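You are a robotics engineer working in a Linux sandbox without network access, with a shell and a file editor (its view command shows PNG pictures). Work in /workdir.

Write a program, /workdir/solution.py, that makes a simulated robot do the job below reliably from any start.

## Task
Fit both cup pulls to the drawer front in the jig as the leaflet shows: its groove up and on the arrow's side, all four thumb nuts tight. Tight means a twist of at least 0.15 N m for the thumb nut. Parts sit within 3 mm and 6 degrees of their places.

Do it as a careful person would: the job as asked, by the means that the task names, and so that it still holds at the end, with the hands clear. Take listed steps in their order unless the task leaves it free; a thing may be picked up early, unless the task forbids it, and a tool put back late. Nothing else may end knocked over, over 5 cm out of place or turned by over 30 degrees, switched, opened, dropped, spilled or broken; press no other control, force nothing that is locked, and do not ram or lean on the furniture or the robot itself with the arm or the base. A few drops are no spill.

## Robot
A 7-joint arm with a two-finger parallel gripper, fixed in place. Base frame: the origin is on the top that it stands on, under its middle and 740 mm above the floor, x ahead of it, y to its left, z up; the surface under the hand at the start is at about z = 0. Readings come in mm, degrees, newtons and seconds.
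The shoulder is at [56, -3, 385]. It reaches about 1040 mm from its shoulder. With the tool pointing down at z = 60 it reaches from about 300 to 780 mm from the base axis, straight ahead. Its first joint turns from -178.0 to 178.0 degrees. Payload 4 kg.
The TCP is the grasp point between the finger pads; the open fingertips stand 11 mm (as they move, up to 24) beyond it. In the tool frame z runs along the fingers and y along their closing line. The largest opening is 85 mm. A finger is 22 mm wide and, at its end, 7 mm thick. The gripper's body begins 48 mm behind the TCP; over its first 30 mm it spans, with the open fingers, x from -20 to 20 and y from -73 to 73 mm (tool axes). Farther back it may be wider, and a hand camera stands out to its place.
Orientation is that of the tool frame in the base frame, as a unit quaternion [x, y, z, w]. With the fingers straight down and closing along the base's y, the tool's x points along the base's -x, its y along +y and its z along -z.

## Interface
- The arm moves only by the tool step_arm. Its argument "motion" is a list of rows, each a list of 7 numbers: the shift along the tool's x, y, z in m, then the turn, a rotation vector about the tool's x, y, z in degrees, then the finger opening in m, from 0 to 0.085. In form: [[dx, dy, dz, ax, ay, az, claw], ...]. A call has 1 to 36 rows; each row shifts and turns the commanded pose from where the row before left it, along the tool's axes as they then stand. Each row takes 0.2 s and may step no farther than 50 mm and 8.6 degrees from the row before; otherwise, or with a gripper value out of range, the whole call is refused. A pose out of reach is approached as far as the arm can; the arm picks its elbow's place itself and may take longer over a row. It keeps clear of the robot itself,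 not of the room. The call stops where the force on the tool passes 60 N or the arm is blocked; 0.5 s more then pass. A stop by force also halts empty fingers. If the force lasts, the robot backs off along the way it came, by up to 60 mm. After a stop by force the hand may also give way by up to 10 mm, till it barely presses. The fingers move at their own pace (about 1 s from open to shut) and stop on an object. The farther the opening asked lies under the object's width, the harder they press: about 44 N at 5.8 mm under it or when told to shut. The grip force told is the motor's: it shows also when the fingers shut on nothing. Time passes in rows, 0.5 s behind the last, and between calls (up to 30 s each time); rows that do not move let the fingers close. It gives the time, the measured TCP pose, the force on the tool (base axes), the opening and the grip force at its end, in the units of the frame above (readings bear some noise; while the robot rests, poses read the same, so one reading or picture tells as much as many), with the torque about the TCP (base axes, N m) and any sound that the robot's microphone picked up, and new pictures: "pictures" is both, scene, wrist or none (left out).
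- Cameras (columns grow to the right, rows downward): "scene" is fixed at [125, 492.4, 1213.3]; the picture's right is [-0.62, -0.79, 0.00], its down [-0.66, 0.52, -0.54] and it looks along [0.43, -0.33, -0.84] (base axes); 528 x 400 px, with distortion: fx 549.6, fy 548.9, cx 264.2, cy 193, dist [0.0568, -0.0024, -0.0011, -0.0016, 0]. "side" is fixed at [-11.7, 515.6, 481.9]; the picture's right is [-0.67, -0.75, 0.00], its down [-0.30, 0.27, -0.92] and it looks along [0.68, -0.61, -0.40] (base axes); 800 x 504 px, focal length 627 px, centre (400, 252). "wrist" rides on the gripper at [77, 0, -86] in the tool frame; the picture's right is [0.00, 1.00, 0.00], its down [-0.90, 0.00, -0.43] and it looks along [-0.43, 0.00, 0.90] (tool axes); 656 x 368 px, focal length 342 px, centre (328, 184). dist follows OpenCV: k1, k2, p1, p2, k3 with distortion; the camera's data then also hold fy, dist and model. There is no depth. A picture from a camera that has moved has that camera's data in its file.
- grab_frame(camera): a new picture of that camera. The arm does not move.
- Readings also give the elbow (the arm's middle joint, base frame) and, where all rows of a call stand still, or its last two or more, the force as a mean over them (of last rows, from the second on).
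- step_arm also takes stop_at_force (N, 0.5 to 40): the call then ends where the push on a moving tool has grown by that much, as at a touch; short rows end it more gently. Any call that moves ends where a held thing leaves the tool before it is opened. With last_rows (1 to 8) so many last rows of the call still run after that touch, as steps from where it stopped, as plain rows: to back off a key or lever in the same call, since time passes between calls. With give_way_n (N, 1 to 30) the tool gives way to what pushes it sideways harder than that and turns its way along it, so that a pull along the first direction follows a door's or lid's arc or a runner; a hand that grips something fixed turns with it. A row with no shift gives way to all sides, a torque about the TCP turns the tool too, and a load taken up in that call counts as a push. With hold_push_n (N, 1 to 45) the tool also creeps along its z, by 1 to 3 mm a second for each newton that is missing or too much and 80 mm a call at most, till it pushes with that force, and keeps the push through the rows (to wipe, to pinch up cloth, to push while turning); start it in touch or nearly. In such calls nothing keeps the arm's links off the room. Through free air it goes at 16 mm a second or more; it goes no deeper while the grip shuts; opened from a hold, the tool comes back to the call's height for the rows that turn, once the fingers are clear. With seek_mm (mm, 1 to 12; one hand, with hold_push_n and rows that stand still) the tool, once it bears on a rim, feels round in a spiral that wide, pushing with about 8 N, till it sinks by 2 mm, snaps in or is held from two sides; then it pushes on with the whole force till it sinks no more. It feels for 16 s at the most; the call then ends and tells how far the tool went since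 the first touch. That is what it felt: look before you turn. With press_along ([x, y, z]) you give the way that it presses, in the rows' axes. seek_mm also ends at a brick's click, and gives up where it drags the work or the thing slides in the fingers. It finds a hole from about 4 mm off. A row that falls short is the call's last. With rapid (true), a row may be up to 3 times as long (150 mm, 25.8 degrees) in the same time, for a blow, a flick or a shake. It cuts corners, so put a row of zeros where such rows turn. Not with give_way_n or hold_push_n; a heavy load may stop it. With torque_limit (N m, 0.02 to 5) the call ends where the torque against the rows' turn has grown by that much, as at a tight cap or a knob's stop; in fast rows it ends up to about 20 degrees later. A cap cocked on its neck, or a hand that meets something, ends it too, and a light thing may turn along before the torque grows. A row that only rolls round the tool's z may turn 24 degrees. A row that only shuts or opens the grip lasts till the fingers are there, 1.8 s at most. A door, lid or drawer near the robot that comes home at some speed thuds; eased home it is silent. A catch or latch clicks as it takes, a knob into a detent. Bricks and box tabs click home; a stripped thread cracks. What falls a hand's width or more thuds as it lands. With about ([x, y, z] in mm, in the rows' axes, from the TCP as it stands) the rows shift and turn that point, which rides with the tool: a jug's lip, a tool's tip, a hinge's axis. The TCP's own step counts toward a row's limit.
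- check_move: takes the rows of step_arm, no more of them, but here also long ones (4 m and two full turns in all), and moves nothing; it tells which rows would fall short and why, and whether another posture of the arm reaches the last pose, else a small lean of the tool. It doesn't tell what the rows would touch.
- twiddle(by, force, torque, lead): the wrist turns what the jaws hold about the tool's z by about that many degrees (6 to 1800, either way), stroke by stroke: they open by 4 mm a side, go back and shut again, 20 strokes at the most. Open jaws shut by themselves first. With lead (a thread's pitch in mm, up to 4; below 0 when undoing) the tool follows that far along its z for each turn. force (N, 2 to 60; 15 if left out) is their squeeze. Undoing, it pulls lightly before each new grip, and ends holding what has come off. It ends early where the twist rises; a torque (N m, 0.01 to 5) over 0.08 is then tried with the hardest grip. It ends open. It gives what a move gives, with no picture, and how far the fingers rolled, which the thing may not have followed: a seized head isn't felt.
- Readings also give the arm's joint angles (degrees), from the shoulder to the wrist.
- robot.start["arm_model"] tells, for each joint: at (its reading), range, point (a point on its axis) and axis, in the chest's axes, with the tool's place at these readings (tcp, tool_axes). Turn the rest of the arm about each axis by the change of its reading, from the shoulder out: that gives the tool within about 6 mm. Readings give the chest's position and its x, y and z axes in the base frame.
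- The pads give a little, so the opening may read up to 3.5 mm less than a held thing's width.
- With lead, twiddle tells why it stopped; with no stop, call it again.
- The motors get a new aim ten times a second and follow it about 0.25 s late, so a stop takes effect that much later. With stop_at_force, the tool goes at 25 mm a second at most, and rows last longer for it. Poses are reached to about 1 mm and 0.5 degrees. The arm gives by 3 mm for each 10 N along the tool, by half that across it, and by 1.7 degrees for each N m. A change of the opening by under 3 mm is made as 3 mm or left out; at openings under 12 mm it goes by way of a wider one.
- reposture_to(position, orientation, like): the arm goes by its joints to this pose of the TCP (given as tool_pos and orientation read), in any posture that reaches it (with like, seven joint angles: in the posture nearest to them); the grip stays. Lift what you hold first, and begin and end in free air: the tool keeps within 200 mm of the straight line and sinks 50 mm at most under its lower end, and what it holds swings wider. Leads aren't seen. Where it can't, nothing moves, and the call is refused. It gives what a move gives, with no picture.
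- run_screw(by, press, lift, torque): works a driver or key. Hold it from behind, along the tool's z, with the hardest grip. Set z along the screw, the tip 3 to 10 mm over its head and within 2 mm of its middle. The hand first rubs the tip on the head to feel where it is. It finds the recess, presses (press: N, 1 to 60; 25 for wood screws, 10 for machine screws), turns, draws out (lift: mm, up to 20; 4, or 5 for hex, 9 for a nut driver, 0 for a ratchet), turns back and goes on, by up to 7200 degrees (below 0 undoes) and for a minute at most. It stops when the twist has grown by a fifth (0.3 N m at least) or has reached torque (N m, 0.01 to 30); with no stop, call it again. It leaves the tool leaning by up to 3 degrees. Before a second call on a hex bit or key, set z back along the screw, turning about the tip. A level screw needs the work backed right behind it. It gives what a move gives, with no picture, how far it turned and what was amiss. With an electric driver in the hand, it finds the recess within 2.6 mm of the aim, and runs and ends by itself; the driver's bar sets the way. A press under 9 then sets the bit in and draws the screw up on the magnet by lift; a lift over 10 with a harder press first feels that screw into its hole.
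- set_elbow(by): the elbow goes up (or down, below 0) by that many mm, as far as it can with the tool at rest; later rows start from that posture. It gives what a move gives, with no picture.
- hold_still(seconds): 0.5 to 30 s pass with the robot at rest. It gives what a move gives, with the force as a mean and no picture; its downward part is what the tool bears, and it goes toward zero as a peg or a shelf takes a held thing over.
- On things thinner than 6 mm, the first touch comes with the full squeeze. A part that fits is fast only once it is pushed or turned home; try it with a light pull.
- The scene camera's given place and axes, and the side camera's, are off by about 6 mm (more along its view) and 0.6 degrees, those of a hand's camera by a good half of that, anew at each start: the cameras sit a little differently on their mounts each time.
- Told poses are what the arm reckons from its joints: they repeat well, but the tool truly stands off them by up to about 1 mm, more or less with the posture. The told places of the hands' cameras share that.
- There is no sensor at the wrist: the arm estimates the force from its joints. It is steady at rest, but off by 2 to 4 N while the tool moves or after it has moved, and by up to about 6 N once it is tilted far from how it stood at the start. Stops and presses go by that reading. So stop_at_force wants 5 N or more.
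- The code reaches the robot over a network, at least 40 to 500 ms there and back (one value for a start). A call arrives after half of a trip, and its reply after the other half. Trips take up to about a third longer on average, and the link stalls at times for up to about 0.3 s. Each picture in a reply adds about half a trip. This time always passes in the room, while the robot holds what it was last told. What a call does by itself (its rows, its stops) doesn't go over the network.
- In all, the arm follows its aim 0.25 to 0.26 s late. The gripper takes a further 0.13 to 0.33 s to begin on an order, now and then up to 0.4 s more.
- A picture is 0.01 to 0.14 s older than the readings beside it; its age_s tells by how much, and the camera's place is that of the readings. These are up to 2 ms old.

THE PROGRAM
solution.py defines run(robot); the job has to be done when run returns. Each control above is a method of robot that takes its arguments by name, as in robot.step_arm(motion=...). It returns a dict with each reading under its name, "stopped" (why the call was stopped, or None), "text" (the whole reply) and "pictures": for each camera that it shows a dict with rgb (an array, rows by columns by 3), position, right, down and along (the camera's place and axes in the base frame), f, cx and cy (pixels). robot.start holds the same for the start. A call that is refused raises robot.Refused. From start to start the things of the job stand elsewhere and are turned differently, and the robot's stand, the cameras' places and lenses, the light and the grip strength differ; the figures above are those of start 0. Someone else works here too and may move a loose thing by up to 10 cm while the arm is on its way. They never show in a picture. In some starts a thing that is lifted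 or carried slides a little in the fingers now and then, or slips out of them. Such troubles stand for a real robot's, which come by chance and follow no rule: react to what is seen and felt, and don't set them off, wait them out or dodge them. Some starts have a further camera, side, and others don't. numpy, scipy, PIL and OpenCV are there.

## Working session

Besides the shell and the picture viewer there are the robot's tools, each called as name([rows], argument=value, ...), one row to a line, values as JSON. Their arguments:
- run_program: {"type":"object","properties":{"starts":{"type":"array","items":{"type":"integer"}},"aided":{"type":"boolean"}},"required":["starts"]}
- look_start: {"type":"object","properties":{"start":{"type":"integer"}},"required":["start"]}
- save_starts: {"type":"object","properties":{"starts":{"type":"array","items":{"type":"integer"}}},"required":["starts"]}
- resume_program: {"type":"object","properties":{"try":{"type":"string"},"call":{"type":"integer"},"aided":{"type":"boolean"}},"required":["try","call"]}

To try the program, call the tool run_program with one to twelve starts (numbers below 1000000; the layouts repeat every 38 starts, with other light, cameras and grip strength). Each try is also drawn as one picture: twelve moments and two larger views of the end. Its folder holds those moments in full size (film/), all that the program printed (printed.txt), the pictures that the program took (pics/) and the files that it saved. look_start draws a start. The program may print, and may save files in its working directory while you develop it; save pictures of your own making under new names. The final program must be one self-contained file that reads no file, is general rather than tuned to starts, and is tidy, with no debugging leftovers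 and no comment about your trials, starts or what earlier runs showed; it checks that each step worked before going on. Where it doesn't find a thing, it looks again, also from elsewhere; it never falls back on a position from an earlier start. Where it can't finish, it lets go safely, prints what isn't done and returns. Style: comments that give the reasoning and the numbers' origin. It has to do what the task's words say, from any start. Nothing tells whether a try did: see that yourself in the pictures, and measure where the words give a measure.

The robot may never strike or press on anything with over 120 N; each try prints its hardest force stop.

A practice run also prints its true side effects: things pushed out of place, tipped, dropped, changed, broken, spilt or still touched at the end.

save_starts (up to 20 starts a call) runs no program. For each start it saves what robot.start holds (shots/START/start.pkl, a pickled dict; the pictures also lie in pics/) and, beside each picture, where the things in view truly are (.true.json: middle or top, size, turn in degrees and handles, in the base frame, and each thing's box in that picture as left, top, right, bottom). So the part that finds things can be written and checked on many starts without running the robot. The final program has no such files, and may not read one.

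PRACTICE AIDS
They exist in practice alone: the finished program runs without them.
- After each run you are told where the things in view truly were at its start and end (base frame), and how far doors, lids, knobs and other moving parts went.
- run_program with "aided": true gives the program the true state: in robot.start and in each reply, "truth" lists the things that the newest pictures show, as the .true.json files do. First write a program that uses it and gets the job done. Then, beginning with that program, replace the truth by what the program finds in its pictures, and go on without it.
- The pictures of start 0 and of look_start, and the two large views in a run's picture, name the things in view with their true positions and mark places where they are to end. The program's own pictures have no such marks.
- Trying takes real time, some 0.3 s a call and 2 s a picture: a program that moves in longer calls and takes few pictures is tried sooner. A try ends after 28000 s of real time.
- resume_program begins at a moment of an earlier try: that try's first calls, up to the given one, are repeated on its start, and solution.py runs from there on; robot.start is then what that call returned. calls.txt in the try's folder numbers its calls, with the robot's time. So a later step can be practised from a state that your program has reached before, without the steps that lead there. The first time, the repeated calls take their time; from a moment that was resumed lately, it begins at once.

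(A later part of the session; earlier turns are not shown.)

```bash
cd /workdir/dev; cat p3_parts.py p4_find.py p5_arm.py
```

```text
# ------------------------------------------------------------------ the kit's shapes
# Sizes were measured in calibrated pictures.  The jig's frame lies on the table under its
# middle, with x along it and y towards the arrow.

MAT_Z = 9.0
JIG_BASE_Z = 25.0
RAIL_Z = 17.0                  # the rails under the washers
REST_Z = 38.0                  # the tops of a pull's rest
POCKET_Z = 54.0                # ... and of the jig's blocks
PLATE_Z = 54.5                 # a pull's plate stands a little proud of them
POCKETS = (75.0, -75.0)
STUD_X, STUD_Y, STUD_LENGTH, STUD_RADIUS = 32.0, -6.0, 32.0, 2.5
STUDS = (107.0, 43.0, -43.0, -107.0)
FRONT_WIDTH, FRONT_THICK, HOLE_Y = 58.0, 16.0, -6.0
FRONT_Z = PLATE_Z + FRONT_THICK
STUD_Z = PLATE_Z + STUD_LENGTH
WASHER_WIDTH, WASHER_THICK = 18.0, 3.0
NUT_THICK = 13.0
PITCH = 0.8                    # M5


# The jig has two cradles, each a pair of blocks with a pocket; a pull's rest is a third and a
# fourth.  A cradle's frame lies between the tops of its blocks.
BLOCK_TOP = polygon([(-62, 28), (-62, -28), (-44, -28), (-44, -21.5), (-44, 21.5), (-44, 28)],
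                    0, LIGHT, skip=(3,))
CRADLE_EDGES = np.vstack([BLOCK_TOP, moved(turn(z=180), BLOCK_TOP)])
CRADLE = [box((side * 44, side * 62), (-28, 28), (0,)) for side in (-1, 1)]
JIG_EDGES = np.vstack([moved(shift(x, 0, POCKET_Z), CRADLE_EDGES) for x in POCKETS])
JIG_BASE = box((-160, 160), (-40, 40), (JIG_BASE_Z,))
MAT = box((-360, 360), (-140, 180), (MAT_Z,))

# A pull's frame lies in the middle of its plate's stud side; its cup opens towards +y.
PLATE = np.array([(side * x, y, z) for side in (-1, 1) for z in (-3, 0)
                  for x, y in ((52.5, 21), (52.5, -16.5), (48, -21))], float)
CUP = np.array([(43 * math.cos(a) * math.cos(b), 20 - 39 * math.sin(b),
                 -3 - 22 * math.sin(a) * math.cos(b))
                for a in np.linspace(0, math.pi, 19) for b in np.linspace(0, 1.5, 6)])


def stud_body(x, y, foot, tip):
    return turned_body(x, y, (STUD_RADIUS, foot), (STUD_RADIUS, tip - 1), (1.7, tip))


PULL_STUDS = [stud_body(x, STUD_Y, 0, STUD_LENGTH) for x in (-STUD_X, STUD_X)]
PULL = np.vstack([PLATE, CUP, *PULL_STUDS])


def pull_edges(eye):
    copper = np.vstack([beside(silhouette(PLATE, eye, COPPER), CUP, eye, -0.5),
                        beside(silhouette(CUP, eye, COPPER), PLATE, eye)])
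    studs = np.vstack([silhouette(stud, eye, STEEL, 1.5) for stud in PULL_STUDS])
    if eye[2] < 0:
        studs = beside(beside(studs, PLATE, eye), CUP, eye)
    for stud in PULL_STUDS:
        copper = beside(copper, stud, eye)
    return np.vstack([copper, studs])


# The front's frame lies in the middle of its grooved face; the groove is on the +y side.
FRONT = box((-150, 150), (-FRONT_WIDTH / 2, FRONT_WIDTH / 2), (-FRONT_THICK, 0))


def front_edges(eye):
    """The marks and the rim of the face that is turned to the eye.  The grooved face is bare
    wood like the sides, so there only those edges count that hide the side behind them."""
    half = FRONT_WIDTH / 2
    corners = [(-150, -half), (150, -half), (150, half), (-150, half)]
    if eye[2] < 0:
        edges = [polygon(corners, 0, BLUE, 4), *(circle(x, -HOLE_Y, 0, 3.1, DARK) for x in STUDS)]
        return moved(shift(z=-FRONT_THICK) @ turn(x=180), np.vstack(edges))
    shown = [i for i, out in enumerate((-eye[1] - half, eye[0] - 150, eye[1] - half, -eye[0] - 150))
             if out > -2]
    edges = [polygon([(-150, 18), (150, 18), (150, 23), (-150, 23)], 0, DARK, 4, skip=(1, 3)),
             *(circle(x, HOLE_Y, 0, 3.1, DARK, 20) for x in STUDS)]
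    if len(shown) < 4:
        edges.append(polygon(corners, 0, LIGHT, 3, skip=shown))
    return np.vstack(edges)


# A washer's or nut's frame lies in the middle of its top.
WASHER = turned_body(0, 0, (WASHER_WIDTH / 2, -WASHER_THICK), (WASHER_WIDTH / 2, 0))
# Its side mirrors what it lies on, so only the rims of its top are clear.
WASHER_EDGES = np.vstack([circle(0, 0, 0, WASHER_WIDTH / 2, ANY, 38), circle(0, 0, 0, 3, ANY, 12)])
STUD_OVER_WASHER = stud_body(0, 0, 0, STUD_Z - FRONT_Z - WASHER_THICK)
NUT_HEAD = turned_body(0, 0, (10.2, -9), (10.85, -8.3), (10.85, -0.7), (10.2, 0))
NUT_COLLAR = turned_body(0, 0, (7.0, -NUT_THICK), (7.0, -9))


def nut_edges(eye):
    """The outline of head and collar and, in the face that is turned to the eye, the bore and
    the near rim, which tells the two faces apart."""
    edges = [beside(silhouette(body, eye, ANY, 1.5), other, eye, 0.3)
             for body, other in itertools.permutations((NUT_HEAD, NUT_COLLAR))]
    for face, radius, tone in ((shift(), 10.5, ANY), (shift(z=-NUT_THICK) @ turn(x=180), 7, LIGHT)):
        x, y, z = carry(inverse(face), eye)
        if z > 0.3 * np.linalg.norm(eye):
            rim = circle(0, 0, 0, radius, tone, round(1.5 * radius),
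                         math.degrees(math.atan2(y, x)) - 60, 120)
            edges.append(moved(face, np.vstack([circle(0, 0, 0, 2.7, DARK, 20), rim])))
    return np.vstack(edges)


def stud_edges(eye):
    """A stud's sides, in a frame at its tip.  Its ends are lost in gleam and dark."""
    edges = silhouette(stud_body(0, 0, -12, 0), eye, STEEL, 0.8)
    return edges[np.abs(edges[:, 5]) > 0.9]


# ------------------------------------------------------------------ finding things in a picture

def best_matches(layers, origin, scale, pattern, yaws):
    """Turns and slides a pattern (a function of x and y that gives a value for each layer)
    over a plan; gives score, x, y and yaw for each yaw, the best first."""
    reach = np.arange(-170, 170.1, 1 / scale)
    x, y = np.meshgrid(reach, reach)
    pad = len(reach) // 2
    layers = [np.pad(np.float32(layer), pad) for layer in layers]
    found = []
    for yaw in yaws:
        cos, sin = math.cos(math.radians(yaw)), math.sin(math.radians(yaw))
        stencils = pattern(cos * x + sin * y, cos * y - sin * x)
        score = sum(cv2.matchTemplate(layer, np.float32(stencil), cv2.TM_CCORR)
                    for layer, stencil in zip(layers, stencils))
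        _, top, _, at = cv2.minMaxLoc(score)
        found.append((top, *(origin + np.array(at) / scale), yaw))
    return sorted(found, reverse=True)


def contrast_of(inside, outside):
    """A stencil that gives the mean inside less the mean outside."""
    return inside / inside.sum() - outside / outside.sum()


def plan_in_sight(view, z, scale):
    """The plan of all that a picture shows of a level, to 450 mm from the camera."""
    rows, columns = view.free.shape
    corners = np.array([view.on_plane((u, v), z)[:2] for u in (0, columns) for v in (0, rows)])
    corners = np.clip(corners, view.camera[:2, 3] - 450, view.camera[:2, 3] + 450)
    low, high = corners.min(0), corners.max(0)
    return view.plan((low + high) / 2, (high - low) / 2, z, scale)


def find_jig(view):
    """The jig, up to a half turn: four wooden blocks in a row on a grey base."""
    def pattern(x, y):
        blocks = (np.abs(np.abs(np.abs(x) - 75) - 53) < 9) & (np.abs(y) < 28)
        return [contrast_of(blocks, (np.abs(x) < 160) & (np.abs(y) < 42) & ~blocks)]

    colours, valid, origin = plan_in_sight(view, POCKET_Z, 0.4)
    warmth = np.where(valid, np.clip(sum(hues(colours)), 0, 0.9), 0.3)
    fits = [fit_pose([view], JIG_EDGES, flat(x, y, 0, yaw), (5, 5, 8, 0, 0, 3), FAR[1:])
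            for _, x, y, yaw in best_matches([warmth], origin, 0.4, pattern, range(-90, 90, 3))[:3]]
    pose, share, count = max(fits, key=lambda found: found[2])
    return pose if share > 0.6 and count > 0.5 * len(JIG_EDGES) else None


def find_rests(view, z):
    """The cradles whose tops are at this height."""
    def pattern(x, y):
        blocks = (np.abs(np.abs(x) - 53) < 9) & (np.abs(y) < 28)
        return [contrast_of(blocks, (np.abs(np.abs(x) - 60) < 16) & (np.abs(y) < 42) & ~blocks)]

    colours, valid, origin = plan_in_sight(view, z, 0.5)
    # The table is wood too, so only patches under 34 mm wide count.
    wood = cv2.morphologyEx(np.uint8(is_wood(colours) & valid), cv2.MORPH_TOPHAT,
                            np.ones((17, 17), np.uint8))
    rests = []
    for _ in range(5):
        _, x, y, yaw = best_matches([wood], origin, 0.5, pattern, range(-90, 90, 6))[0]
        pose, share, count = fit_pose([view], CRADLE_EDGES, flat(x, y, z, yaw), (4, 4, 0, 0, 0, 3),
                                      FAR)
        if share > 0.5 and count > 0.4 * len(CRADLE_EDGES):
            rests.append(pose)
        for block in CRADLE:
            corners = (carry(pose, block)[:, :2] - origin) * 0.5
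            cv2.fillConvexPoly(wood, cv2.convexHull(np.int32(corners)), 0)
    return rests


def arrow_side(views, jig):
    """1 or -1: on which side of the jig's middle the yellow arrow lies; 0 if it isn't seen."""
    def yellow(side):
        spot = carry(jig, box((-3, 0, 3), side * np.array((20, 23, 26)), (JIG_BASE_Z,)))
        return max(is_brass(colours_at(view, spot)).sum() for view in views) / len(spot)

    return int(yellow(1) > 0.6) - int(yellow(-1) > 0.6)


def colours_at(view, points):
    pixels = view.project(points)
    return view.sample(pixels[None])[0][view.usable(pixels)]


def is_wood(colours):
    red, yellow = hues(colours)
    return (red > 0.15) & (red < 0.45) & (yellow > 0.2)


def is_brass(colours):
    red, yellow = hues(colours)
    return (yellow - red > 0.27) & (yellow > 0.35)


def is_copper(colours):
    """Its sheen washes it out to wood's redness, but leaves it less yellow."""
    red, yellow = hues(colours)
    return (red > 0.47) | (red > np.maximum(yellow + 0.04, 0.22))


def is_blue(colours):
    return sum(hues(colours)) < -0.35


def is_steel(colours):
    red, yellow = hues(colours)
    return (np.abs(red) < 0.17) & (yellow < 0.15)


def find_front(view, planes, yaws=range(-180, 180, 2)):
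    """The front's grooved face near one of the planes: a wooden strip with a dark line and four
    dark holes."""
    def pattern(x, y):
        face = (np.abs(x) < 150) & (np.abs(y) < 29)
        groove = face & (np.abs(y - 20.5) < 3)
        holes = np.hypot(np.abs(np.abs(x) - 75) - STUD_X, y - HOLE_Y) < 4
        around = (np.abs(x) < 165) & (np.abs(y) < 40) & ~face
        return [contrast_of(groove, face) + 0.6 * contrast_of(holes, face),
                0.3 * contrast_of(face, around)]

    fits = []
    for plane in planes:
        colours, valid, origin = plan_in_sight(view.within(plane), 0, 0.5)
        light = np.log(colours[..., 0] + 10)
        closed = cv2.morphologyEx(light, cv2.MORPH_CLOSE, np.ones((7, 7), np.uint8))
        wood = cv2.medianBlur(np.uint8(sum(hues(colours)) > 0.35), 7) * valid
        layers = [np.minimum(closed - light, 0.7) * wood, wood]
        for _, x, y, yaw in best_matches(layers, origin, 0.5, pattern, yaws)[:2]:
            spread = (5, 3, 6, 1 + tilt_of(plane) / 10, 1, 2)
            fits.append(fit_pose([view], front_edges, plane @ flat(x, y, 0, yaw), spread))
    pose, share, count = max(fits, key=lambda found: found[2], default=(None, 0, 0))
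    return [pose] if share > 0.6 and count > 150 else []


def colour_map(view, colour):
    """1 on a colour, -1 off it, and 0 where glare, shadow or a finger leaves it open."""
    votes = np.where(colour(view.smooth), 1.0, -1.0)
    votes[(votes < 0) & view.glaring(view.smooth)] = 0.3
    votes[(votes < 0) & (view.smooth[..., 0] < 25)] = 0
    return np.float32(votes * view.free)


def cover(view, votes, bodies, pose, slide=0):
    """How many pixels of its colour, less those of other colours, a part at this pose would
    cover, and by how many pixels it was slid for that."""
    hulls = [view.outline(carry(pose, body)) for body in bodies]
    left, top, width, height = cv2.boundingRect(np.vstack(hulls))
    stencil = np.zeros((height, width), np.float32)
    for hull in hulls:
        cv2.fillConvexPoly(stencil, hull - (left, top), 1.0)
    window = cv2.warpAffine(votes, np.float32([[1, 0, slide - left], [0, 1, slide - top]]),
                            (width + 2 * slide, height + 2 * slide))
    _, score, _, at = cv2.minMaxLoc(cv2.matchTemplate(window, stencil, cv2.TM_CCORR))
    return score, np.array(at) - slide


def find_by_colour(view, kind, stances, spread):
    """The parts of a kind that has a colour of its own.  Its outline in each stance is slid over
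    each patch of that colour, and the best are fitted to the edges, which tell them apart."""
    votes, parts = colour_map(view, kind.colour), []
    left = votes > 0.5
    length = np.ptp(kind.points[:, 0]) * view.focal / (view.camera[2, 3] - stances[0][2, 3])

    def slid(pose, pixel):
        pose = shift(*view.on_plane(pixel, pose[2, 3]) - pose[:3, 3]) @ pose
        score, by = cover(view, votes, kind.bodies[:2], pose, round(0.4 * length) + 4)
        pixel = pixel + by
        return score, shift(*view.on_plane(pixel, pose[2, 3]) - pose[:3, 3]) @ pose, pixel

    for _ in range(7):
        _, deepest, _, seed = cv2.minMaxLoc(cv2.distanceTransform(np.uint8(left), cv2.DIST_L2, 5))
        if deepest < 2 + 0.045 * length:
            break
        best = sorted((slid(pose, seed) for pose in stances), key=lambda guess: -guess[0])[:14]
        # An outline changes as it is slid, so the best are slid once more.
        pose = kind.fit([view], [slid(pose, pixel)[1] for _, pose, pixel in best], spread)
        taken = np.zeros(left.shape, np.uint8)
        cv2.circle(taken, seed, round(0.25 * length) + 3, 1, -1)
        if pose is not None:
            parts.append(pose)
            cv2.fillConvexPoly(taken, view.outline(carry(pose, np.vstack(kind.bodies[:2]))), 1)
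            votes[taken > 0] = -1
        left &= taken == 0
    return parts


def peaks(score, origin, scale, least, spacing):
    score = score.copy()
    while True:
        _, top, _, at = cv2.minMaxLoc(score)
        if top < least:
            return
        yield origin + np.array(at) / scale
        cv2.circle(score, at, round(spacing * scale), 0.0, -1)


def washer_spots(view, z):
    """Where edges of any colours run round a washer's rim and hole at this height."""
    scale = 1.5
    colours, valid, origin = plan_in_sight(view, z, scale)
    logs = cv2.GaussianBlur(np.log(colours + 10), (0, 0), 1.0)
    along_x, along_y = (cv2.Sobel(logs, -1, dx, 1 - dx) * valid[..., None] for dx in (1, 0))
    score = np.zeros(valid.shape, np.float32)
    for angle in np.arange(8) * math.pi / 8:
        cos, sin = math.cos(angle), math.sin(angle)
        across = np.linalg.norm(cos * along_x + sin * along_y, axis=2)
        along = np.linalg.norm(cos * along_y - sin * along_x, axis=2)
        edge = np.float32(np.clip((across - along) / (across + 0.1), 0, 1))
        for radius, weight in ((9, 0.7), (-9, 0.7), (3, 0.3), (-3, 0.3)):
            move = np.float32([[1, 0, radius * scale * cos], [0, 1, radius * scale * sin]])
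            score += weight / 16 * cv2.warpAffine(edge, move, edge.shape[::-1])
    return peaks(score, origin, scale, 0.25, 12)


# ------------------------------------------------------------------ the arm

OPEN = 85.0
# The links' lengths, from the robot's arm model.
SHOULDER = np.array((60.0, 0.0, 385.0))
UPPER_ARM, FOREARM, HAND_LENGTH = 421.0, 314.0, 310.0
# Over the middle of the arm's reach, and higher than the leaflet.
ABOVE = hand(600, 0, 380, lean=25)


class Setback(Exception):
    """A step went wrong in a way that another try may mend."""


def bearing_of(pose):
    return math.degrees(math.atan2(pose[1, 3], pose[0, 3] - SHOULDER[0]))


def swung(pose, angle):
    """The pose with the first joint turned on by an angle."""
    return shift(*SHOULDER) @ turn(z=angle) @ shift(*-SHOULDER) @ pose


def in_front(pose):
    """Whether a spot lies ahead of the robot, and a hand's width clear of its column."""
    return abs(bearing_of(pose)) < 80 and beside_by(pose, shift(*SHOULDER)) > 150


def roll_of(pose):
    """How far the hand is rolled from the middle of the last joint's range."""
    x_axis, y_axis = (inverse(hand(0, 0, 0, bearing_of(pose))) @ pose)[:2, :2].T
    return math.degrees(math.atan2(x_axis[1] - y_axis[0], x_axis[0] + y_axis[1]))


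def lean_of(pose):
    return 180 - tilt_of(pose)


def reachable(pose):
    """Whether the arm gets there with its elbow up.  The elbow's range lets the wrist be 243 to
    735 mm from the shoulder, and the wrist bends by 117 degrees; a margin is kept to each."""
    wrist = carry(pose, (0, 0, -HAND_LENGTH)) - SHOULDER
    span = np.linalg.norm(wrist)
    if not (260 < span < 724 and in_front(pose)):
        return False
    along = wrist / span
    up = np.array((0, 0, 1)) - along * along[2]
    foot = (span ** 2 + UPPER_ARM ** 2 - FOREARM ** 2) / (2 * span)
    elbow = along * foot + up / np.linalg.norm(up) * math.sqrt(UPPER_ARM ** 2 - foot ** 2)
    bend = math.degrees(math.acos(np.clip((wrist - elbow) @ pose[:3, 2] / FOREARM, -1, 1)))
    return bend < 100 and abs(roll_of(pose)) < 150


def way_between(first, second):
    """Poses along a way that bends round the robot's column, about a row apart.  Halfway the
    hand has the mean roll, so it never turns through the last joint's end."""
    swing = bearing_of(second) - bearing_of(first)
    half = (roll_of(second) - roll_of(first)) / 2
    last = swung(second, -swing)
    middle = between(first @ turn(z=half), last @ turn(z=-half), 0.5)
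    distance, angle = apart(first, swung(middle, swing / 2))
    shares = np.linspace(0, 1, 2 + int(max(distance / 22, angle / 7)))
    way = [*(between(first, middle, share) for share in shares[:-1]),
           *(between(middle, last, share) for share in shares)]
    return [swung(pose, angle) for pose, angle in zip(way, np.linspace(0, swing, len(way)))]


@functools.cache
def hand_points(opening):
    """Points that fill the fingers, the gripper's body, the camera and the wrist."""
    bulk = [box((-22, 22), (-73, 73), (-78, -48)), box((45, 100), (-48, 48), (-110, -72))]
    wrist = turned_body(0, 0, *((48, z) for z in range(-80, -330, -20)))
    return np.vstack([*(filled(corners, 4) for corners in finger_boxes(opening)),
                      *(filled(corners, 8) for corners in bulk), wrist])


class Arm:
    """Takes the hand to poses in the base frame.  Rows are steps from the commanded pose,
    which isn't told, so it is tracked here as aim."""

    def __init__(self, robot):
        self.robot = robot
        self.claw, self.strength = OPEN, 0.0
        self.note(robot.start)
        self.aim = self.pose

    def note(self, reply):
        self.reply = reply
        self.pose = tool_pose(reply)
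        self.width = reply["grip_width"]
        self.strength = max(self.strength, reply["gripper_force"])
        return reply

    def use(self, control, **arguments):
        """Calls a control that leaves the commanded pose where it ends."""
        try:
            self.note(getattr(self.robot, control)(**arguments))
        except self.robot.Refused as refusal:
            raise Setback(f"{control} was refused ({refusal})") from None
        self.aim = self.pose
        if control == "twiddle":
            self.claw = min(self.width, OPEN)
        return self.reply

    def rows(self, goals, step, swing):
        rows, at = [], self.aim
        for goal in goals:
            distance, angle = apart(at, goal)
            count = max(1, math.ceil(distance / step), math.ceil(angle / swing))
            for pose in [between(at, goal, (k + 1) / count) for k in range(count)]:
                change = inverse(at) @ pose
                row = [*change[:3, 3] / 1000, *rotvec(change), self.claw / 1000]
                rows.append(([float(value) for value in row], pose))
                at = pose
        return rows

    def move(self, *goals, claw=None, step=40.0, still=0, pictures="none", **options):
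        """Goes through the goals, step mm a row; tells whether nothing stopped it."""
        self.claw = self.claw if claw is None else float(np.clip(claw, 0, OPEN))
        goals = goals or (self.aim,)
        rows = self.rows([*goals, *[goals[-1]] * still], step, min(8.0, step))
        while rows:
            batch, rows = rows[:36], rows[36:]
            self.note(self.robot.step_arm(motion=[row for row, _ in batch],
                                          pictures="none" if rows else pictures, **options))
            self.aim = batch[-1][1]
            # A pose out of reach is approached without a stop.
            if self.reply["stopped"] or max(apart(self.aim, self.pose)) > 6:
                self.aim = self.pose
                return False
        return True

    def rise(self):
        """Goes straight up, out of the way of all on the table, as far as it can."""
        self.move(raised(self.pose, max(ABOVE[2, 3] - self.pose[2, 3], 0)))

    def straighten(self):
        """Goes up and, by its joints, to a posture with the elbow up and each joint in mid
        range.  If it finds no way there, it carries on as it stands."""
        self.rise()
        with contextlib.suppress(Setback):
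            self.use("reposture_to", like=[0, 20, 0, 100, 0, 35, 0], position=ABOVE[:3, 3].tolist(),
                     orientation=Rotation.from_matrix(ABOVE[:3, :3]).as_quat().tolist())

    def rest(self, trust):
        """Draws the tracked aim towards the pose read in free air.  A stop leaves it up to 2 mm
        off, whereas each reading has a chance part of 0.2 mm, so it goes only part of the way."""
        self.aim = between(self.aim, self.pose, trust)

    def settle(self, goal):
        """Stands finely at a pose.  The motors ignore changes of about a millimetre, so each
        correction goes by way of a point 4 mm higher."""
        for trust in (0.7, 0.5, 0.4, 0.3):
            if not self.move(raised(goal, 4), goal, still=1):
                return False
            self.rest(trust)
            if beside_by(self.pose, goal) < 0.35 and apart(self.pose, goal)[1] < 0.25:
                break
        return True

    def grip(self, opening):
        self.move(claw=opening, still=1)
        return self.width
```

```bash
cd /workdir/dev; cat p6_kinds.py
```

```text
# ------------------------------------------------------------------ the kinds of parts

# The tool's pose in the part's frame, the width between the pads, the opening to come with,
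# how far back along the tool the way in begins, and how much this grip is disliked.
Grip = namedtuple("Grip", "pose width opening back cost")


def least_width(grip):
    """The pads give by up to 3.5 mm; a thin part must still be told from none."""
    return max(grip.width - 5, grip.width / 3)


def rolled(*pairs):
    return [(turn(x=first), turn(x=second)) for first, second in pairs]


class Kind:
    """What the job knows of a kind of part, besides its name, convex bodies, edges and grips.

    distance, slant: from how far it fits well into a picture, and how far off its z it is seen
    spacing: how near two of them can lie, middle to middle
    least, agreement: how many of its edge samples must agree with a picture, and what share
    tilt_error: how far a fit may err in tilt
    slide: how far it may shift along and turn about the tool's axes between the flat pads
    home: its y and z in the jig; lead_in: how far above home it first meets its seat
    short: how far above home it is let go; press: how far past that the hand aims, to feel it
    entered: how far above its aim it may stay and still be let go
    play: how far it may be seen off home along, across and upward, and in roll, pitch and yaw
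    drops: turns at which it may be let go on the mat, each with the turn that it then keeps
    makeshifts: grips that are only good for getting it out of a corner
    """
    slant, spacing, agreement, short, press = 90.0, 12.0, 0.55, 0.0, 4.0
    slide = (2, 0.2, 2, 0.5, 3, 0.3)
    drops, makeshifts = rolled((0, 0)), []

    @property
    def points(self):
        return np.vstack(self.bodies)

    def aspects(self, pose):
        """The poses in which the part is the same to the hand."""
        return [pose]

    def lookalikes(self, pose):
        """The poses that one picture may not tell from this one."""
        return [pose]

    def has_colour(self, view, pose):
        """Whether seven tenths of what is seen within its outline have its colour."""
        votes = colour_map(view, self.colour)
        net, total = (cover(view, v, self.bodies[:2], pose)[0] for v in (votes, np.abs(votes)))
        return net > 0.4 * total

    def fit(self, views, guesses, spread, reaches=FAR[1:]):
        """The pose that agrees best with the pictures, or None if none does well enough."""
        fits = [fit_pose(views, self.edges, guess, spread, reaches) for guess in guesses]
        for pose, share, count in sorted(fits, key=merit, reverse=True):
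            if (share > self.agreement and count >= self.least * len(views)
                    and any(self.has_colour(view, pose) for view in views)):
                return pose
        return None

    def levelled(self, views, pose):
        """Fits a part anew that is taken to be level, which tells its place more finely."""
        return fit_pose(views, self.edges, flat(*pose[:3, 3], yaw_of(pose)), (1, 1, 1, 0, 0, 1))[0]


class Pull(Kind):
    name, bodies = "pull", [PLATE, CUP, *PULL_STUDS]
    edges, colour = map(staticmethod, (pull_edges, is_copper))
    # Its studs gleam on one side and are lost on the other, which costs a fifth of the samples.
    least, agreement = 40, 0.48
    distance, spacing, tilt_error = 235.0, 25.0, 2.0
    home, lead_in, entered = (0.0, PLATE_Z), 3.0, 1.5
    # Its pocket leaves it 1 mm along and 0.5 mm across.  On the rim it would roll by 4 degrees
    # or pitch by 1.6.
    play = (2.0, 1.4, 1.8, 3.0, 1.5, 1.2)
    # Loose it lies on its dome, on its back and studs, on its lip, or on its studs.
    drops = [*rolled((25, 25), (48, 48), (0, 25), (-25, 25), (113, 113), (-90, -90), (-126, -126),
                     (-140, -126), (-170, -126)),
             *((turn(y=pitch), turn(x=25)) for pitch in (20, -20))]
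    # Propped against something it takes other turns as well.
    rolls = (25, 48, 75, 113, 180, -90, -126)

    def __init__(self):
        self.grips = []
        # By the plate's long edges, near the fingertips so that the palm clears the studs.
        # Where the hand leans far, it takes the end next to it.
        for leans, along, inset, cost in (
                (range(-45, 46, 5), 0, 9, 0), (range(-20, 21, 5), 0, 16, 15),
                ((-10, 0, 10), -18, 16, 30), ((-10, 0, 10), 18, 16, 30), ((180,), 0, 20, 60),
                (range(50, 141, 10), -24, 9, 45), (range(-140, -49, 10), 24, 9, 45)):
            for yaw, lean in itertools.product((0, 180), leans):
                pose = turn(z=yaw) @ hand(along, 0, -1.5, lean=lean) @ shift(z=-inset)
                self.grips.append(Grip(pose, 42, 56, 40, cost))
        # By both studs from outside, with the fingers' lowest corner a little over the plate.
        for yaw, lean, aside, (over, past, cost) in itertools.product(
                (-90, 90), range(-90, 91, 10), (0, -6, 6), ((3, 12, 40), (3, 4, 50), (12, 8, 55))):
            sin, cos = abs(math.sin(math.radians(lean))), math.cos(math.radians(lean))
            height = over + (11 + abs(aside)) * sin + past * cos
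            if height < STUD_LENGTH - 4:
                pose = hand(0, STUD_Y, height, yaw, lean) @ shift(aside, 0, past - tip_length(69))
                self.grips.append(Grip(pose, 69, 81, 35, cost + 2 * abs(aside)))
        # By one stud, from any side.  It may swing round that, so this is the last resort.
        for x, yaw, lean in itertools.product((-STUD_X, STUD_X), range(0, 360, 30),
                                              range(-90, 91, 15)):
            pose = hand(x, STUD_Y, 20, yaw, lean) @ shift(z=7 - tip_length(5))
            self.grips.append(Grip(pose, 2 * STUD_RADIUS, 17, 30, 150))
        # Across cup and plate from the open side, where the two are parallel.
        for flip, lean, (past, cost) in itertools.product((0, 180), range(-60, 61, 10),
                                                          ((12, 45), (6, 60))):
            pose = shift(0, 18, -12.5) @ turn(z=lean) @ turn(x=90) @ turn(z=flip)
            self.grips.append(Grip(pose @ shift(z=past - tip_length(25)), 25, 37, 30, cost))
        # By the faces of either end of the plate, with the fingers just clear of the cup.
        for side, flip, lean in itertools.product((1, -1), (0, 180), range(-90, 91, 15)):
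            sin = math.sin(math.radians(lean))
            pose = (shift(side * (45 + 11 * abs(sin)), 7 * sin, -1.5) @ turn(z=side * (lean - 90))
                    @ turn(x=90) @ turn(z=flip))
            self.grips.append(Grip(pose @ shift(z=-tip_length(3)), 3, 14, 30, 160))

    def makeshifts(self):
        """Its grips slid, tipped and opened no more than needed, wherever the widest place between
        the pads still lies 2 mm inside their rims and the rest of the hand clears the pull."""
        points, grips = np.vstack([skin(body, 2) for body in self.bodies]), []
        for grip, aside, short, tipped in itertools.product(self.grips, (0, -7, 7), (0, 3),
                                                            (0, -10, 10, -20, 20)):
            tips = grip.pose @ shift(aside, 0, tip_length(grip.width) - short) @ turn(x=tipped)
            x, y, z = carry(inverse(tips), points).T
            swept = (np.abs(x) < 12) & (z < 0.5) & (np.abs(y) < grip.opening / 2 + 17)
            firm = y[swept & (np.abs(x) < 9) & (z < -2)]
            if len(firm) and np.ptp(firm) > np.ptp(y[swept]) - 1.5 and z.min() > -42:
                width = max(round(np.ptp(y[swept])), grip.width)
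                pose = tips @ shift(0, (firm.min() + firm.max()) / 2, -tip_length(width))
                if width < grip.width + 5:
                    grips.append(Grip(pose, width, width + 7, grip.back, grip.cost + 2 * abs(aside)
                                      + 5 * short + abs(tipped)))
        return grips

    def lookalikes(self, pose):
        """Its plate, which is most of its outline, is the same from both sides."""
        return [pose, pose @ shift(z=-3) @ turn(y=180)]

    def find(self, view, jig):
        stances = [shift(z=REST_Z), shift(z=PLATE_Z),
                   *(resting(turn(x=roll), PULL, MAT_Z) for roll in self.rolls)]
        stances = [jig @ turn(z=yaw) @ pose for pose in stances for yaw in range(0, 360, 10)]
        return find_by_colour(view, self, stances, (4, 4, 4, 10, 5, 5))


class Front(Kind):
    name, bodies = "drawer front", [FRONT]
    edges, colour = map(staticmethod, (front_edges, is_blue))
    # Its long edges alone, which agree wherever it lies along them, are 0.6 of the samples.
    least, agreement = 50, 0.7
    distance, slant, spacing, tilt_error = 330.0, 50.0, math.inf, 1.5
    # Over halfway down it is on all four studs, and if it has slid in the fingers it is home.
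    home, lead_in, entered = (STUD_Y - HOLE_Y, FRONT_Z), STUD_LENGTH, 14.0
    # It only comes that low with all four studs through it.
    play = (10.0, 10.0, 2.5, 3.5, 2.5, 4.0)
    # No one grip turns it over; for that it is stood on its end and taken from the other side.
    drops = [*rolled((0, 0), (45, 0), (-45, 0), (180, 180)),
             *((turn(y=pitch),) * 2 for pitch in (90, -90))]

    def __init__(self):
        self.grips = []
        for face, yaw in itertools.product((shift(), shift(z=-FRONT_THICK) @ turn(x=180)),
                                           (0, 180)):
            # Across its width, with the fingertips 1 mm short of the other face; in a tight
            # spot less deep and less open.
            for along, lean, (over, opening, cost) in itertools.product(
                    (0, -20, 20), (0, -12, 12, -24, 24), ((4, 74, 0), (4, 66, 20), (11, 66, 50))):
                self.grips.append(Grip(face @ hand(along, 0, over, yaw, lean), FRONT_WIDTH,
                                       opening, 30, abs(along) + cost))
            # Leaning half of a quarter turn, with the camera away from it.
            pose = face @ hand(0, 0, -6.5, yaw, 45) @ shift(z=-tip_length(FRONT_WIDTH))
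            self.grips.append(Grip(pose, FRONT_WIDTH, 74, 45, 60))
        # By a long side.  If it leans on the jig, a finger just fits between the middle blocks.
        for side, flip, along in itertools.product((1, -1), (0, 180), range(-24, 25)):
            pose = shift(along, side * FRONT_WIDTH / 2, -FRONT_THICK / 2) @ turn(x=side * 90)
            self.grips.append(Grip(pose @ turn(z=flip) @ shift(z=14 - tip_length(FRONT_THICK)),
                                   FRONT_THICK, 26, 35, 80 + abs(along) / 4))

    def has_colour(self, view, pose):
        """The table and the jig are wood as well; its groove and holes are proof enough."""
        return True

    def find(self, view, jig):
        """By its groove, lying low or high or leaning on the jig; else by its painted face."""
        slopes = [jig @ turn(z=yaw) @ shift(0, -55, 40) @ turn(x=roll)
                  for yaw in (0, 180) for roll in (30, 60, 85)]
        stances = [jig @ resting(turn(z=yaw) @ turn(x=roll), FRONT, MAT_Z + 5)
                   for roll in (180, 140, -140) for yaw in range(0, 360, 6)]
        return (find_front(view, [raised(jig, 30), raised(jig, 75)])
                or find_front(view, [slope for slope in slopes if view.eye(slope)[2] > 80],
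                              [yaw + by for yaw in (0, 180) for by in range(-10, 11, 2)])
                or find_by_colour(view, self, stances, (5, 5, 6, 12, 2, 3)))


class Disc(Kind):
    """A round part.  It is taken across its rim: the hand leans off its axis, the fingertips
    reach to a depth past the rim's middle, and the pads may stand aside of it.  Each depth has
    a cost, since a part that is nipped by the very tips tilts out of them."""
    distance, least, tilt_error = 190.0, 20, 6.0
    slide = (0.3, 0.1, 2, 0.2, 2, 0.2)

    def __init__(self):
        self.width, self.grips = round(np.ptp(self.points[:, 0])), []
        for lean, flip, aside, (depth, cost) in itertools.product(
                self.leans, (0, 180), (0, -4, 4, -7, 7), self.depths.items()):
            pose = (hand(0, 0, -self.rim / 2, -90, lean) @ turn(z=flip)
                    @ shift(aside, 0, depth - tip_length(self.width)))
            self.grips.append(Grip(pose, self.width, self.width + 9, depth + self.rim / 2 + 12,
                                   cost + 5 * abs(aside) + min(lean, 30)))

    def aspects(self, pose):
        """All round its axis, from where its x is level."""
        level = -math.degrees(math.atan2(pose[2, 0], pose[2, 1])) if tilt_of(pose) else 0.0
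        return [pose @ turn(z=level + yaw) for yaw in range(0, 360, 15)]


class Washer(Disc):
    name, bodies, edges = "washer", [WASHER], WASHER_EDGES
    rim, depths, leans = WASHER_THICK, {4.0: 0, 2.7: 15, 1.4: 120}, (0, 10, 20, 30)
    home, lead_in, entered = (STUD_Y, FRONT_Z + WASHER_THICK), STUD_Z - FRONT_Z, 8.0
    # The fingertips reach below it, so it falls the last bit, guided by the stud.
    short, press = 4.5, 0.0
    # Beside its stud it would be 11 mm off.
    play = (7.0, 7.0, 3.5, 15.0, 15.0, 360.0)

    def has_colour(self, view, pose):
        colours = colours_at(view, carry(pose, circle(0, 0, 0, 6.0, ANY)[:, :3]))
        return np.sum(is_steel(colours) | view.glaring(colours)) > 0.7 * len(colours)

    def find(self, view, jig):
        found = []
        for z in jig[2, 3] + WASHER_THICK + np.array((RAIL_Z, MAT_Z - 4, FRONT_Z)):
            for spot in washer_spots(view, z):
                pose = self.fit([view], [flat(*spot, z)], (3, 3, 6, 0, 0, 0), NEAR[1:])
                if pose is not None and not any(view.in_line(pose, other) for other in found):
                    found.append(pose)
        return found


class Nut(Disc):
    name, bodies = "thumb nut", [NUT_HEAD, NUT_COLLAR]
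    edges, colour = map(staticmethod, (nut_edges, is_brass))
    rim, depths, leans = 9.0, {5.5: 0, 2.5: 15, 0.5: 60}, (0, 10, 20, *range(30, 181, 15))
    home, lead_in = (STUD_Y, FRONT_Z + WASHER_THICK + NUT_THICK), STUD_Z - FRONT_Z - WASHER_THICK
    # Its bore takes 7.5 mm of the stud before the thread begins.  Once 3 mm down it stays
    # there, for it might lift all with it.
    short, entered = lead_in - 7.5, 4.5
    play = (9.0, 9.0, 9.5, 10.0, 10.0, 360.0)
    # It rights itself from up to 30 degrees, and keeps on its side from 72 to 116.
    drops = rolled((0, 0), (20, 0), (90, 90), (105, 90), (180, 180))

    def __init__(self):
        super().__init__()
        # On its side it can also be taken by its two faces.
        for flip, aside, (depth, cost) in itertools.product((0, 180), (0, -4, 4, -8, 8),
                                                            ((4, 70), (0, 80), (-3, 110))):
            pose = (shift(z=-NUT_THICK / 2) @ turn(x=90) @ turn(z=flip)
                    @ shift(aside, 0, depth - tip_length(NUT_THICK)))
            self.grips.append(Grip(pose, NUT_THICK, NUT_THICK + 9, depth + 22,
                                   cost + 5 * abs(aside)))

    def lookalikes(self, pose):
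        """Its head is the same either way up, and the bore in the collar mimics a tilt."""
        head = pose @ shift(z=-self.rim / 2)
        return [stance @ turn(x=roll) @ shift(z=self.rim / 2)
                for stance in (head, shift(*head[:3, 3])) for roll in (0, 180)]

    def find(self, view, jig):
        tilts = [turn(), turn(x=180), *(turn(z=yaw) @ turn(x=roll) for roll in (45, 90, 135)
                                        for yaw in range(0, 360, 30))]
        stances = [resting(pose, self.points, jig[2, 3] + floor)
                   for floor in (MAT_Z, FRONT_Z + WASHER_THICK) for pose in tilts]
        return find_by_colour(view, self, stances, (3, 3, 4, 12, 12, 0))


PULLS, FRONTS, WASHERS, NUTS = KINDS = Pull(), Front(), Washer(), Nut()


class Place(namedtuple("Place", "kind x")):
    """Where along the jig a part belongs."""

    def pose(self, jig):
        return jig @ shift(self.x, *self.kind.home)

    def __str__(self):
        return f"the {self.kind.name} at {self.x:+.0f} mm along the jig"


# In the leaflet's order.
PLACES = [*(Place(PULLS, x) for x in POCKETS), FRONT_PLACE := Place(FRONTS, 0.0),
          *(Place(WASHERS, x) for x in STUDS), *(Place(NUTS, x) for x in STUDS)]


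class Room:
    """A height map of what stands on the table, in cells of 2 mm."""
    CORNER, CELL, SIZE = np.array((0.0, -600.0)), 2.0, 600

    def __init__(self, jig):
        self.jig = jig
        self.places = np.stack(np.meshgrid(*self.CORNER[:, None]
                                           + self.CELL * np.arange(self.SIZE)), -1)
        # The leaflet stands 50 mm or more behind the mat, across from the arrow, and leans back.
        behind = (jig[:2, 3] - self.places) @ jig[:2, 1] + MAT[:, 1].min()
        self.height = np.float32(jig[2, 3] + np.clip(2 * (behind - 50), 0, 270))
        self.grown = {}
        self.add(jig, [MAT, JIG_BASE])
        for x in POCKETS:
            self.add(jig @ shift(x, 0, POCKET_Z), CRADLE)

    def cells(self, points):
        cells = np.round((points[..., :2] - self.CORNER) / self.CELL)
        return np.clip(cells, 0, self.SIZE - 1).astype(np.int32)

    def cover(self, where, top):
        self.height[where] = np.maximum(self.height[where], top)
        self.grown = {}

    def footprint(self, points):
        mask = np.zeros(self.height.shape, np.uint8)
        return cv2.fillConvexPoly(mask, cv2.convexHull(self.cells(points)), 1) > 0

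    def add(self, pose, bodies):
        for body in bodies:
            points = carry(pose, body)
            self.cover(self.footprint(points), points[:, 2].max())

    def add_rails(self, views, part):
        """Takes all on the mat that is coloured in every view, but for the part, as a rail."""
        top = self.jig[2, 3] + RAIL_Z
        where = self.footprint(carry(self.jig, MAT * (0.97, 0.93, 1)))
        points = np.column_stack([self.places[where], np.full(where.sum(), top)])
        rail = np.full(len(points), bool(views))
        for view in views:
            view.hide(part, 1)
            pixels = view.project(points)
            rail &= view.usable(pixels)
            columns, rows = np.round(pixels[rail]).astype(int).T
            rail[rail] = sum(hues(view.smooth[rows, columns])) > 0.35
        where[where] = rail
        self.cover(where, top)

    def gap(self, points, margin):
        """How far the points are above all that lies within the margin beside them."""
        if margin not in self.grown:
            size = 2 * round(margin / self.CELL) + 1
            disc = cv2.getStructuringElement(cv2.MORPH_ELLIPSE, (size, size))
            self.grown[margin] = cv2.dilate(self.height, disc)
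        columns, rows = self.cells(points).T
        return np.min(points[:, 2] - self.grown[margin][rows, columns])

    def hidden(self, pose, eye):
        """The share of a ring of 9 mm round a spot that the eye can't see."""
        ring = circle(*pose[:3, 3], 9, ANY, 8)[:, :3]
        sights = ring + np.linspace(0.04, 0.5, 40)[:, None, None] * (eye - ring)
        columns, rows = np.moveaxis(self.cells(sights), -1, 0)
        return np.mean((sights[..., 2] < self.height[rows, columns]).any(0))

    def strain(self, part, grip, margins=()):
        """What it costs to have the hand at a part with this grip; infinite if it can't be.
        Each margin that the hand doesn't keep adds to it."""
        tool = part @ grip.pose
        if lean_of(tool) > 50 or not reachable(tool):
            return math.inf
        way_in = [tool @ shift(z=-grip.back * share) for share in (0, 0.3, 0.6, 1)]
        if not reachable(way_in[-1]) or not reachable(raised(tool, 70)):
            return math.inf
        points = np.vstack([carry(tool, hand_points(grip.width)),
                            *(carry(pose, hand_points(grip.opening)) for pose in way_in)])
        # A touch of about 1 mm is within what the map can tell, and the way in is guarded.
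        if self.gap(points, 0) < -1.5:
            return math.inf
        tight = 5 * (self.gap(points, 2) < -0.7) + sum(self.gap(points, m) < -1 for m in margins)
        return lean_of(tool) + 0.15 * abs(roll_of(tool)) + 12 * tight

    def spare_poses(self, kind):
        """Poses on the free strip of the mat in which a part may be let go, each with the pose
        that it then takes."""
        floor, points = self.jig[2, 3] + MAT_Z, filled(kind.points, 8)
        for x, yaw, (let_go, lying) in itertools.product((-110, 0, 110), range(0, 360, 45),
                                                         kind.drops):
            spot = self.jig @ flat(x, 112, MAT_Z, yaw)
            if self.gap(carry(spot, carry(lying, points) * (1, 1, 0)), 20) > -5:
                yield (resting(spot @ let_go, kind.points, floor + 3),
                       resting(spot @ lying, kind.points, floor))

    def best_end(self, grip, ends):
        """Of poses that each have a cost, the cheapest to be at with a grip, and its full cost."""
        return min(((cost + self.strain(end, grip), end) for cost, end in ends),
                   key=lambda way: way[0], default=(math.inf, None))

    def best_way(self, aspects, grips, ends):
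        """The least strained way to take a part and bring it to one of the ends: the part's
        aspect, the grip and the end."""
        takes = [(grip.cost + lean, part, grip) for part in aspects
                 for grip in grips if (lean := lean_of(part @ grip.pose)) <= 50]
        least, way, onward = math.inf, None, {}
        for floor, part, grip in sorted(takes, key=lambda take: take[0]):
            if floor >= least:
                break
            cost = grip.cost + self.strain(part, grip, (4, 8))
            if cost < least:
                if id(grip) not in onward:
                    onward[id(grip)] = self.best_end(grip, ends)
                rest, end = onward[id(grip)]
                if cost + rest < least:
                    least, way = cost + rest, (part, grip, end)
        return way

    def plan(self, kind, pose, home):
        """The first move of the shortest way home, and whether it is the last.  A part that
        lies askew or in a corner is laid on the mat in better stances, to be taken anew."""
        aspects, grips = kind.aspects(pose), kind.grips
        cornered = all(self.strain(part, grip) == math.inf for grip in grips for part in aspects)
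        if cornered:
            grips = [grip for grip in kind.makeshifts if self.strain(pose, grip) < math.inf]
            if not grips:
                return None
        ends = [(0, end) for end in kind.aspects(home)]
        for regrips in range(4):
            if regrips:
                onward = [(grip.cost + self.best_end(grip, ends)[0], grip) for grip in kind.grips]
                onward = [(cost, grip) for cost, grip in onward if cost < math.inf]
                ends = [(min((cost + self.strain(lying, grip) for cost, grip in onward),
                             default=math.inf) + apart(let_go, lying)[1], let_go)
                        for let_go, lying in self.spare_poses(kind)]
                ends = [(cost, end) for cost, end in ends if cost < math.inf]
            if (regrips or not cornered) and (way := self.best_way(aspects, grips, ends)):
                return *way, not regrips
        return None
```

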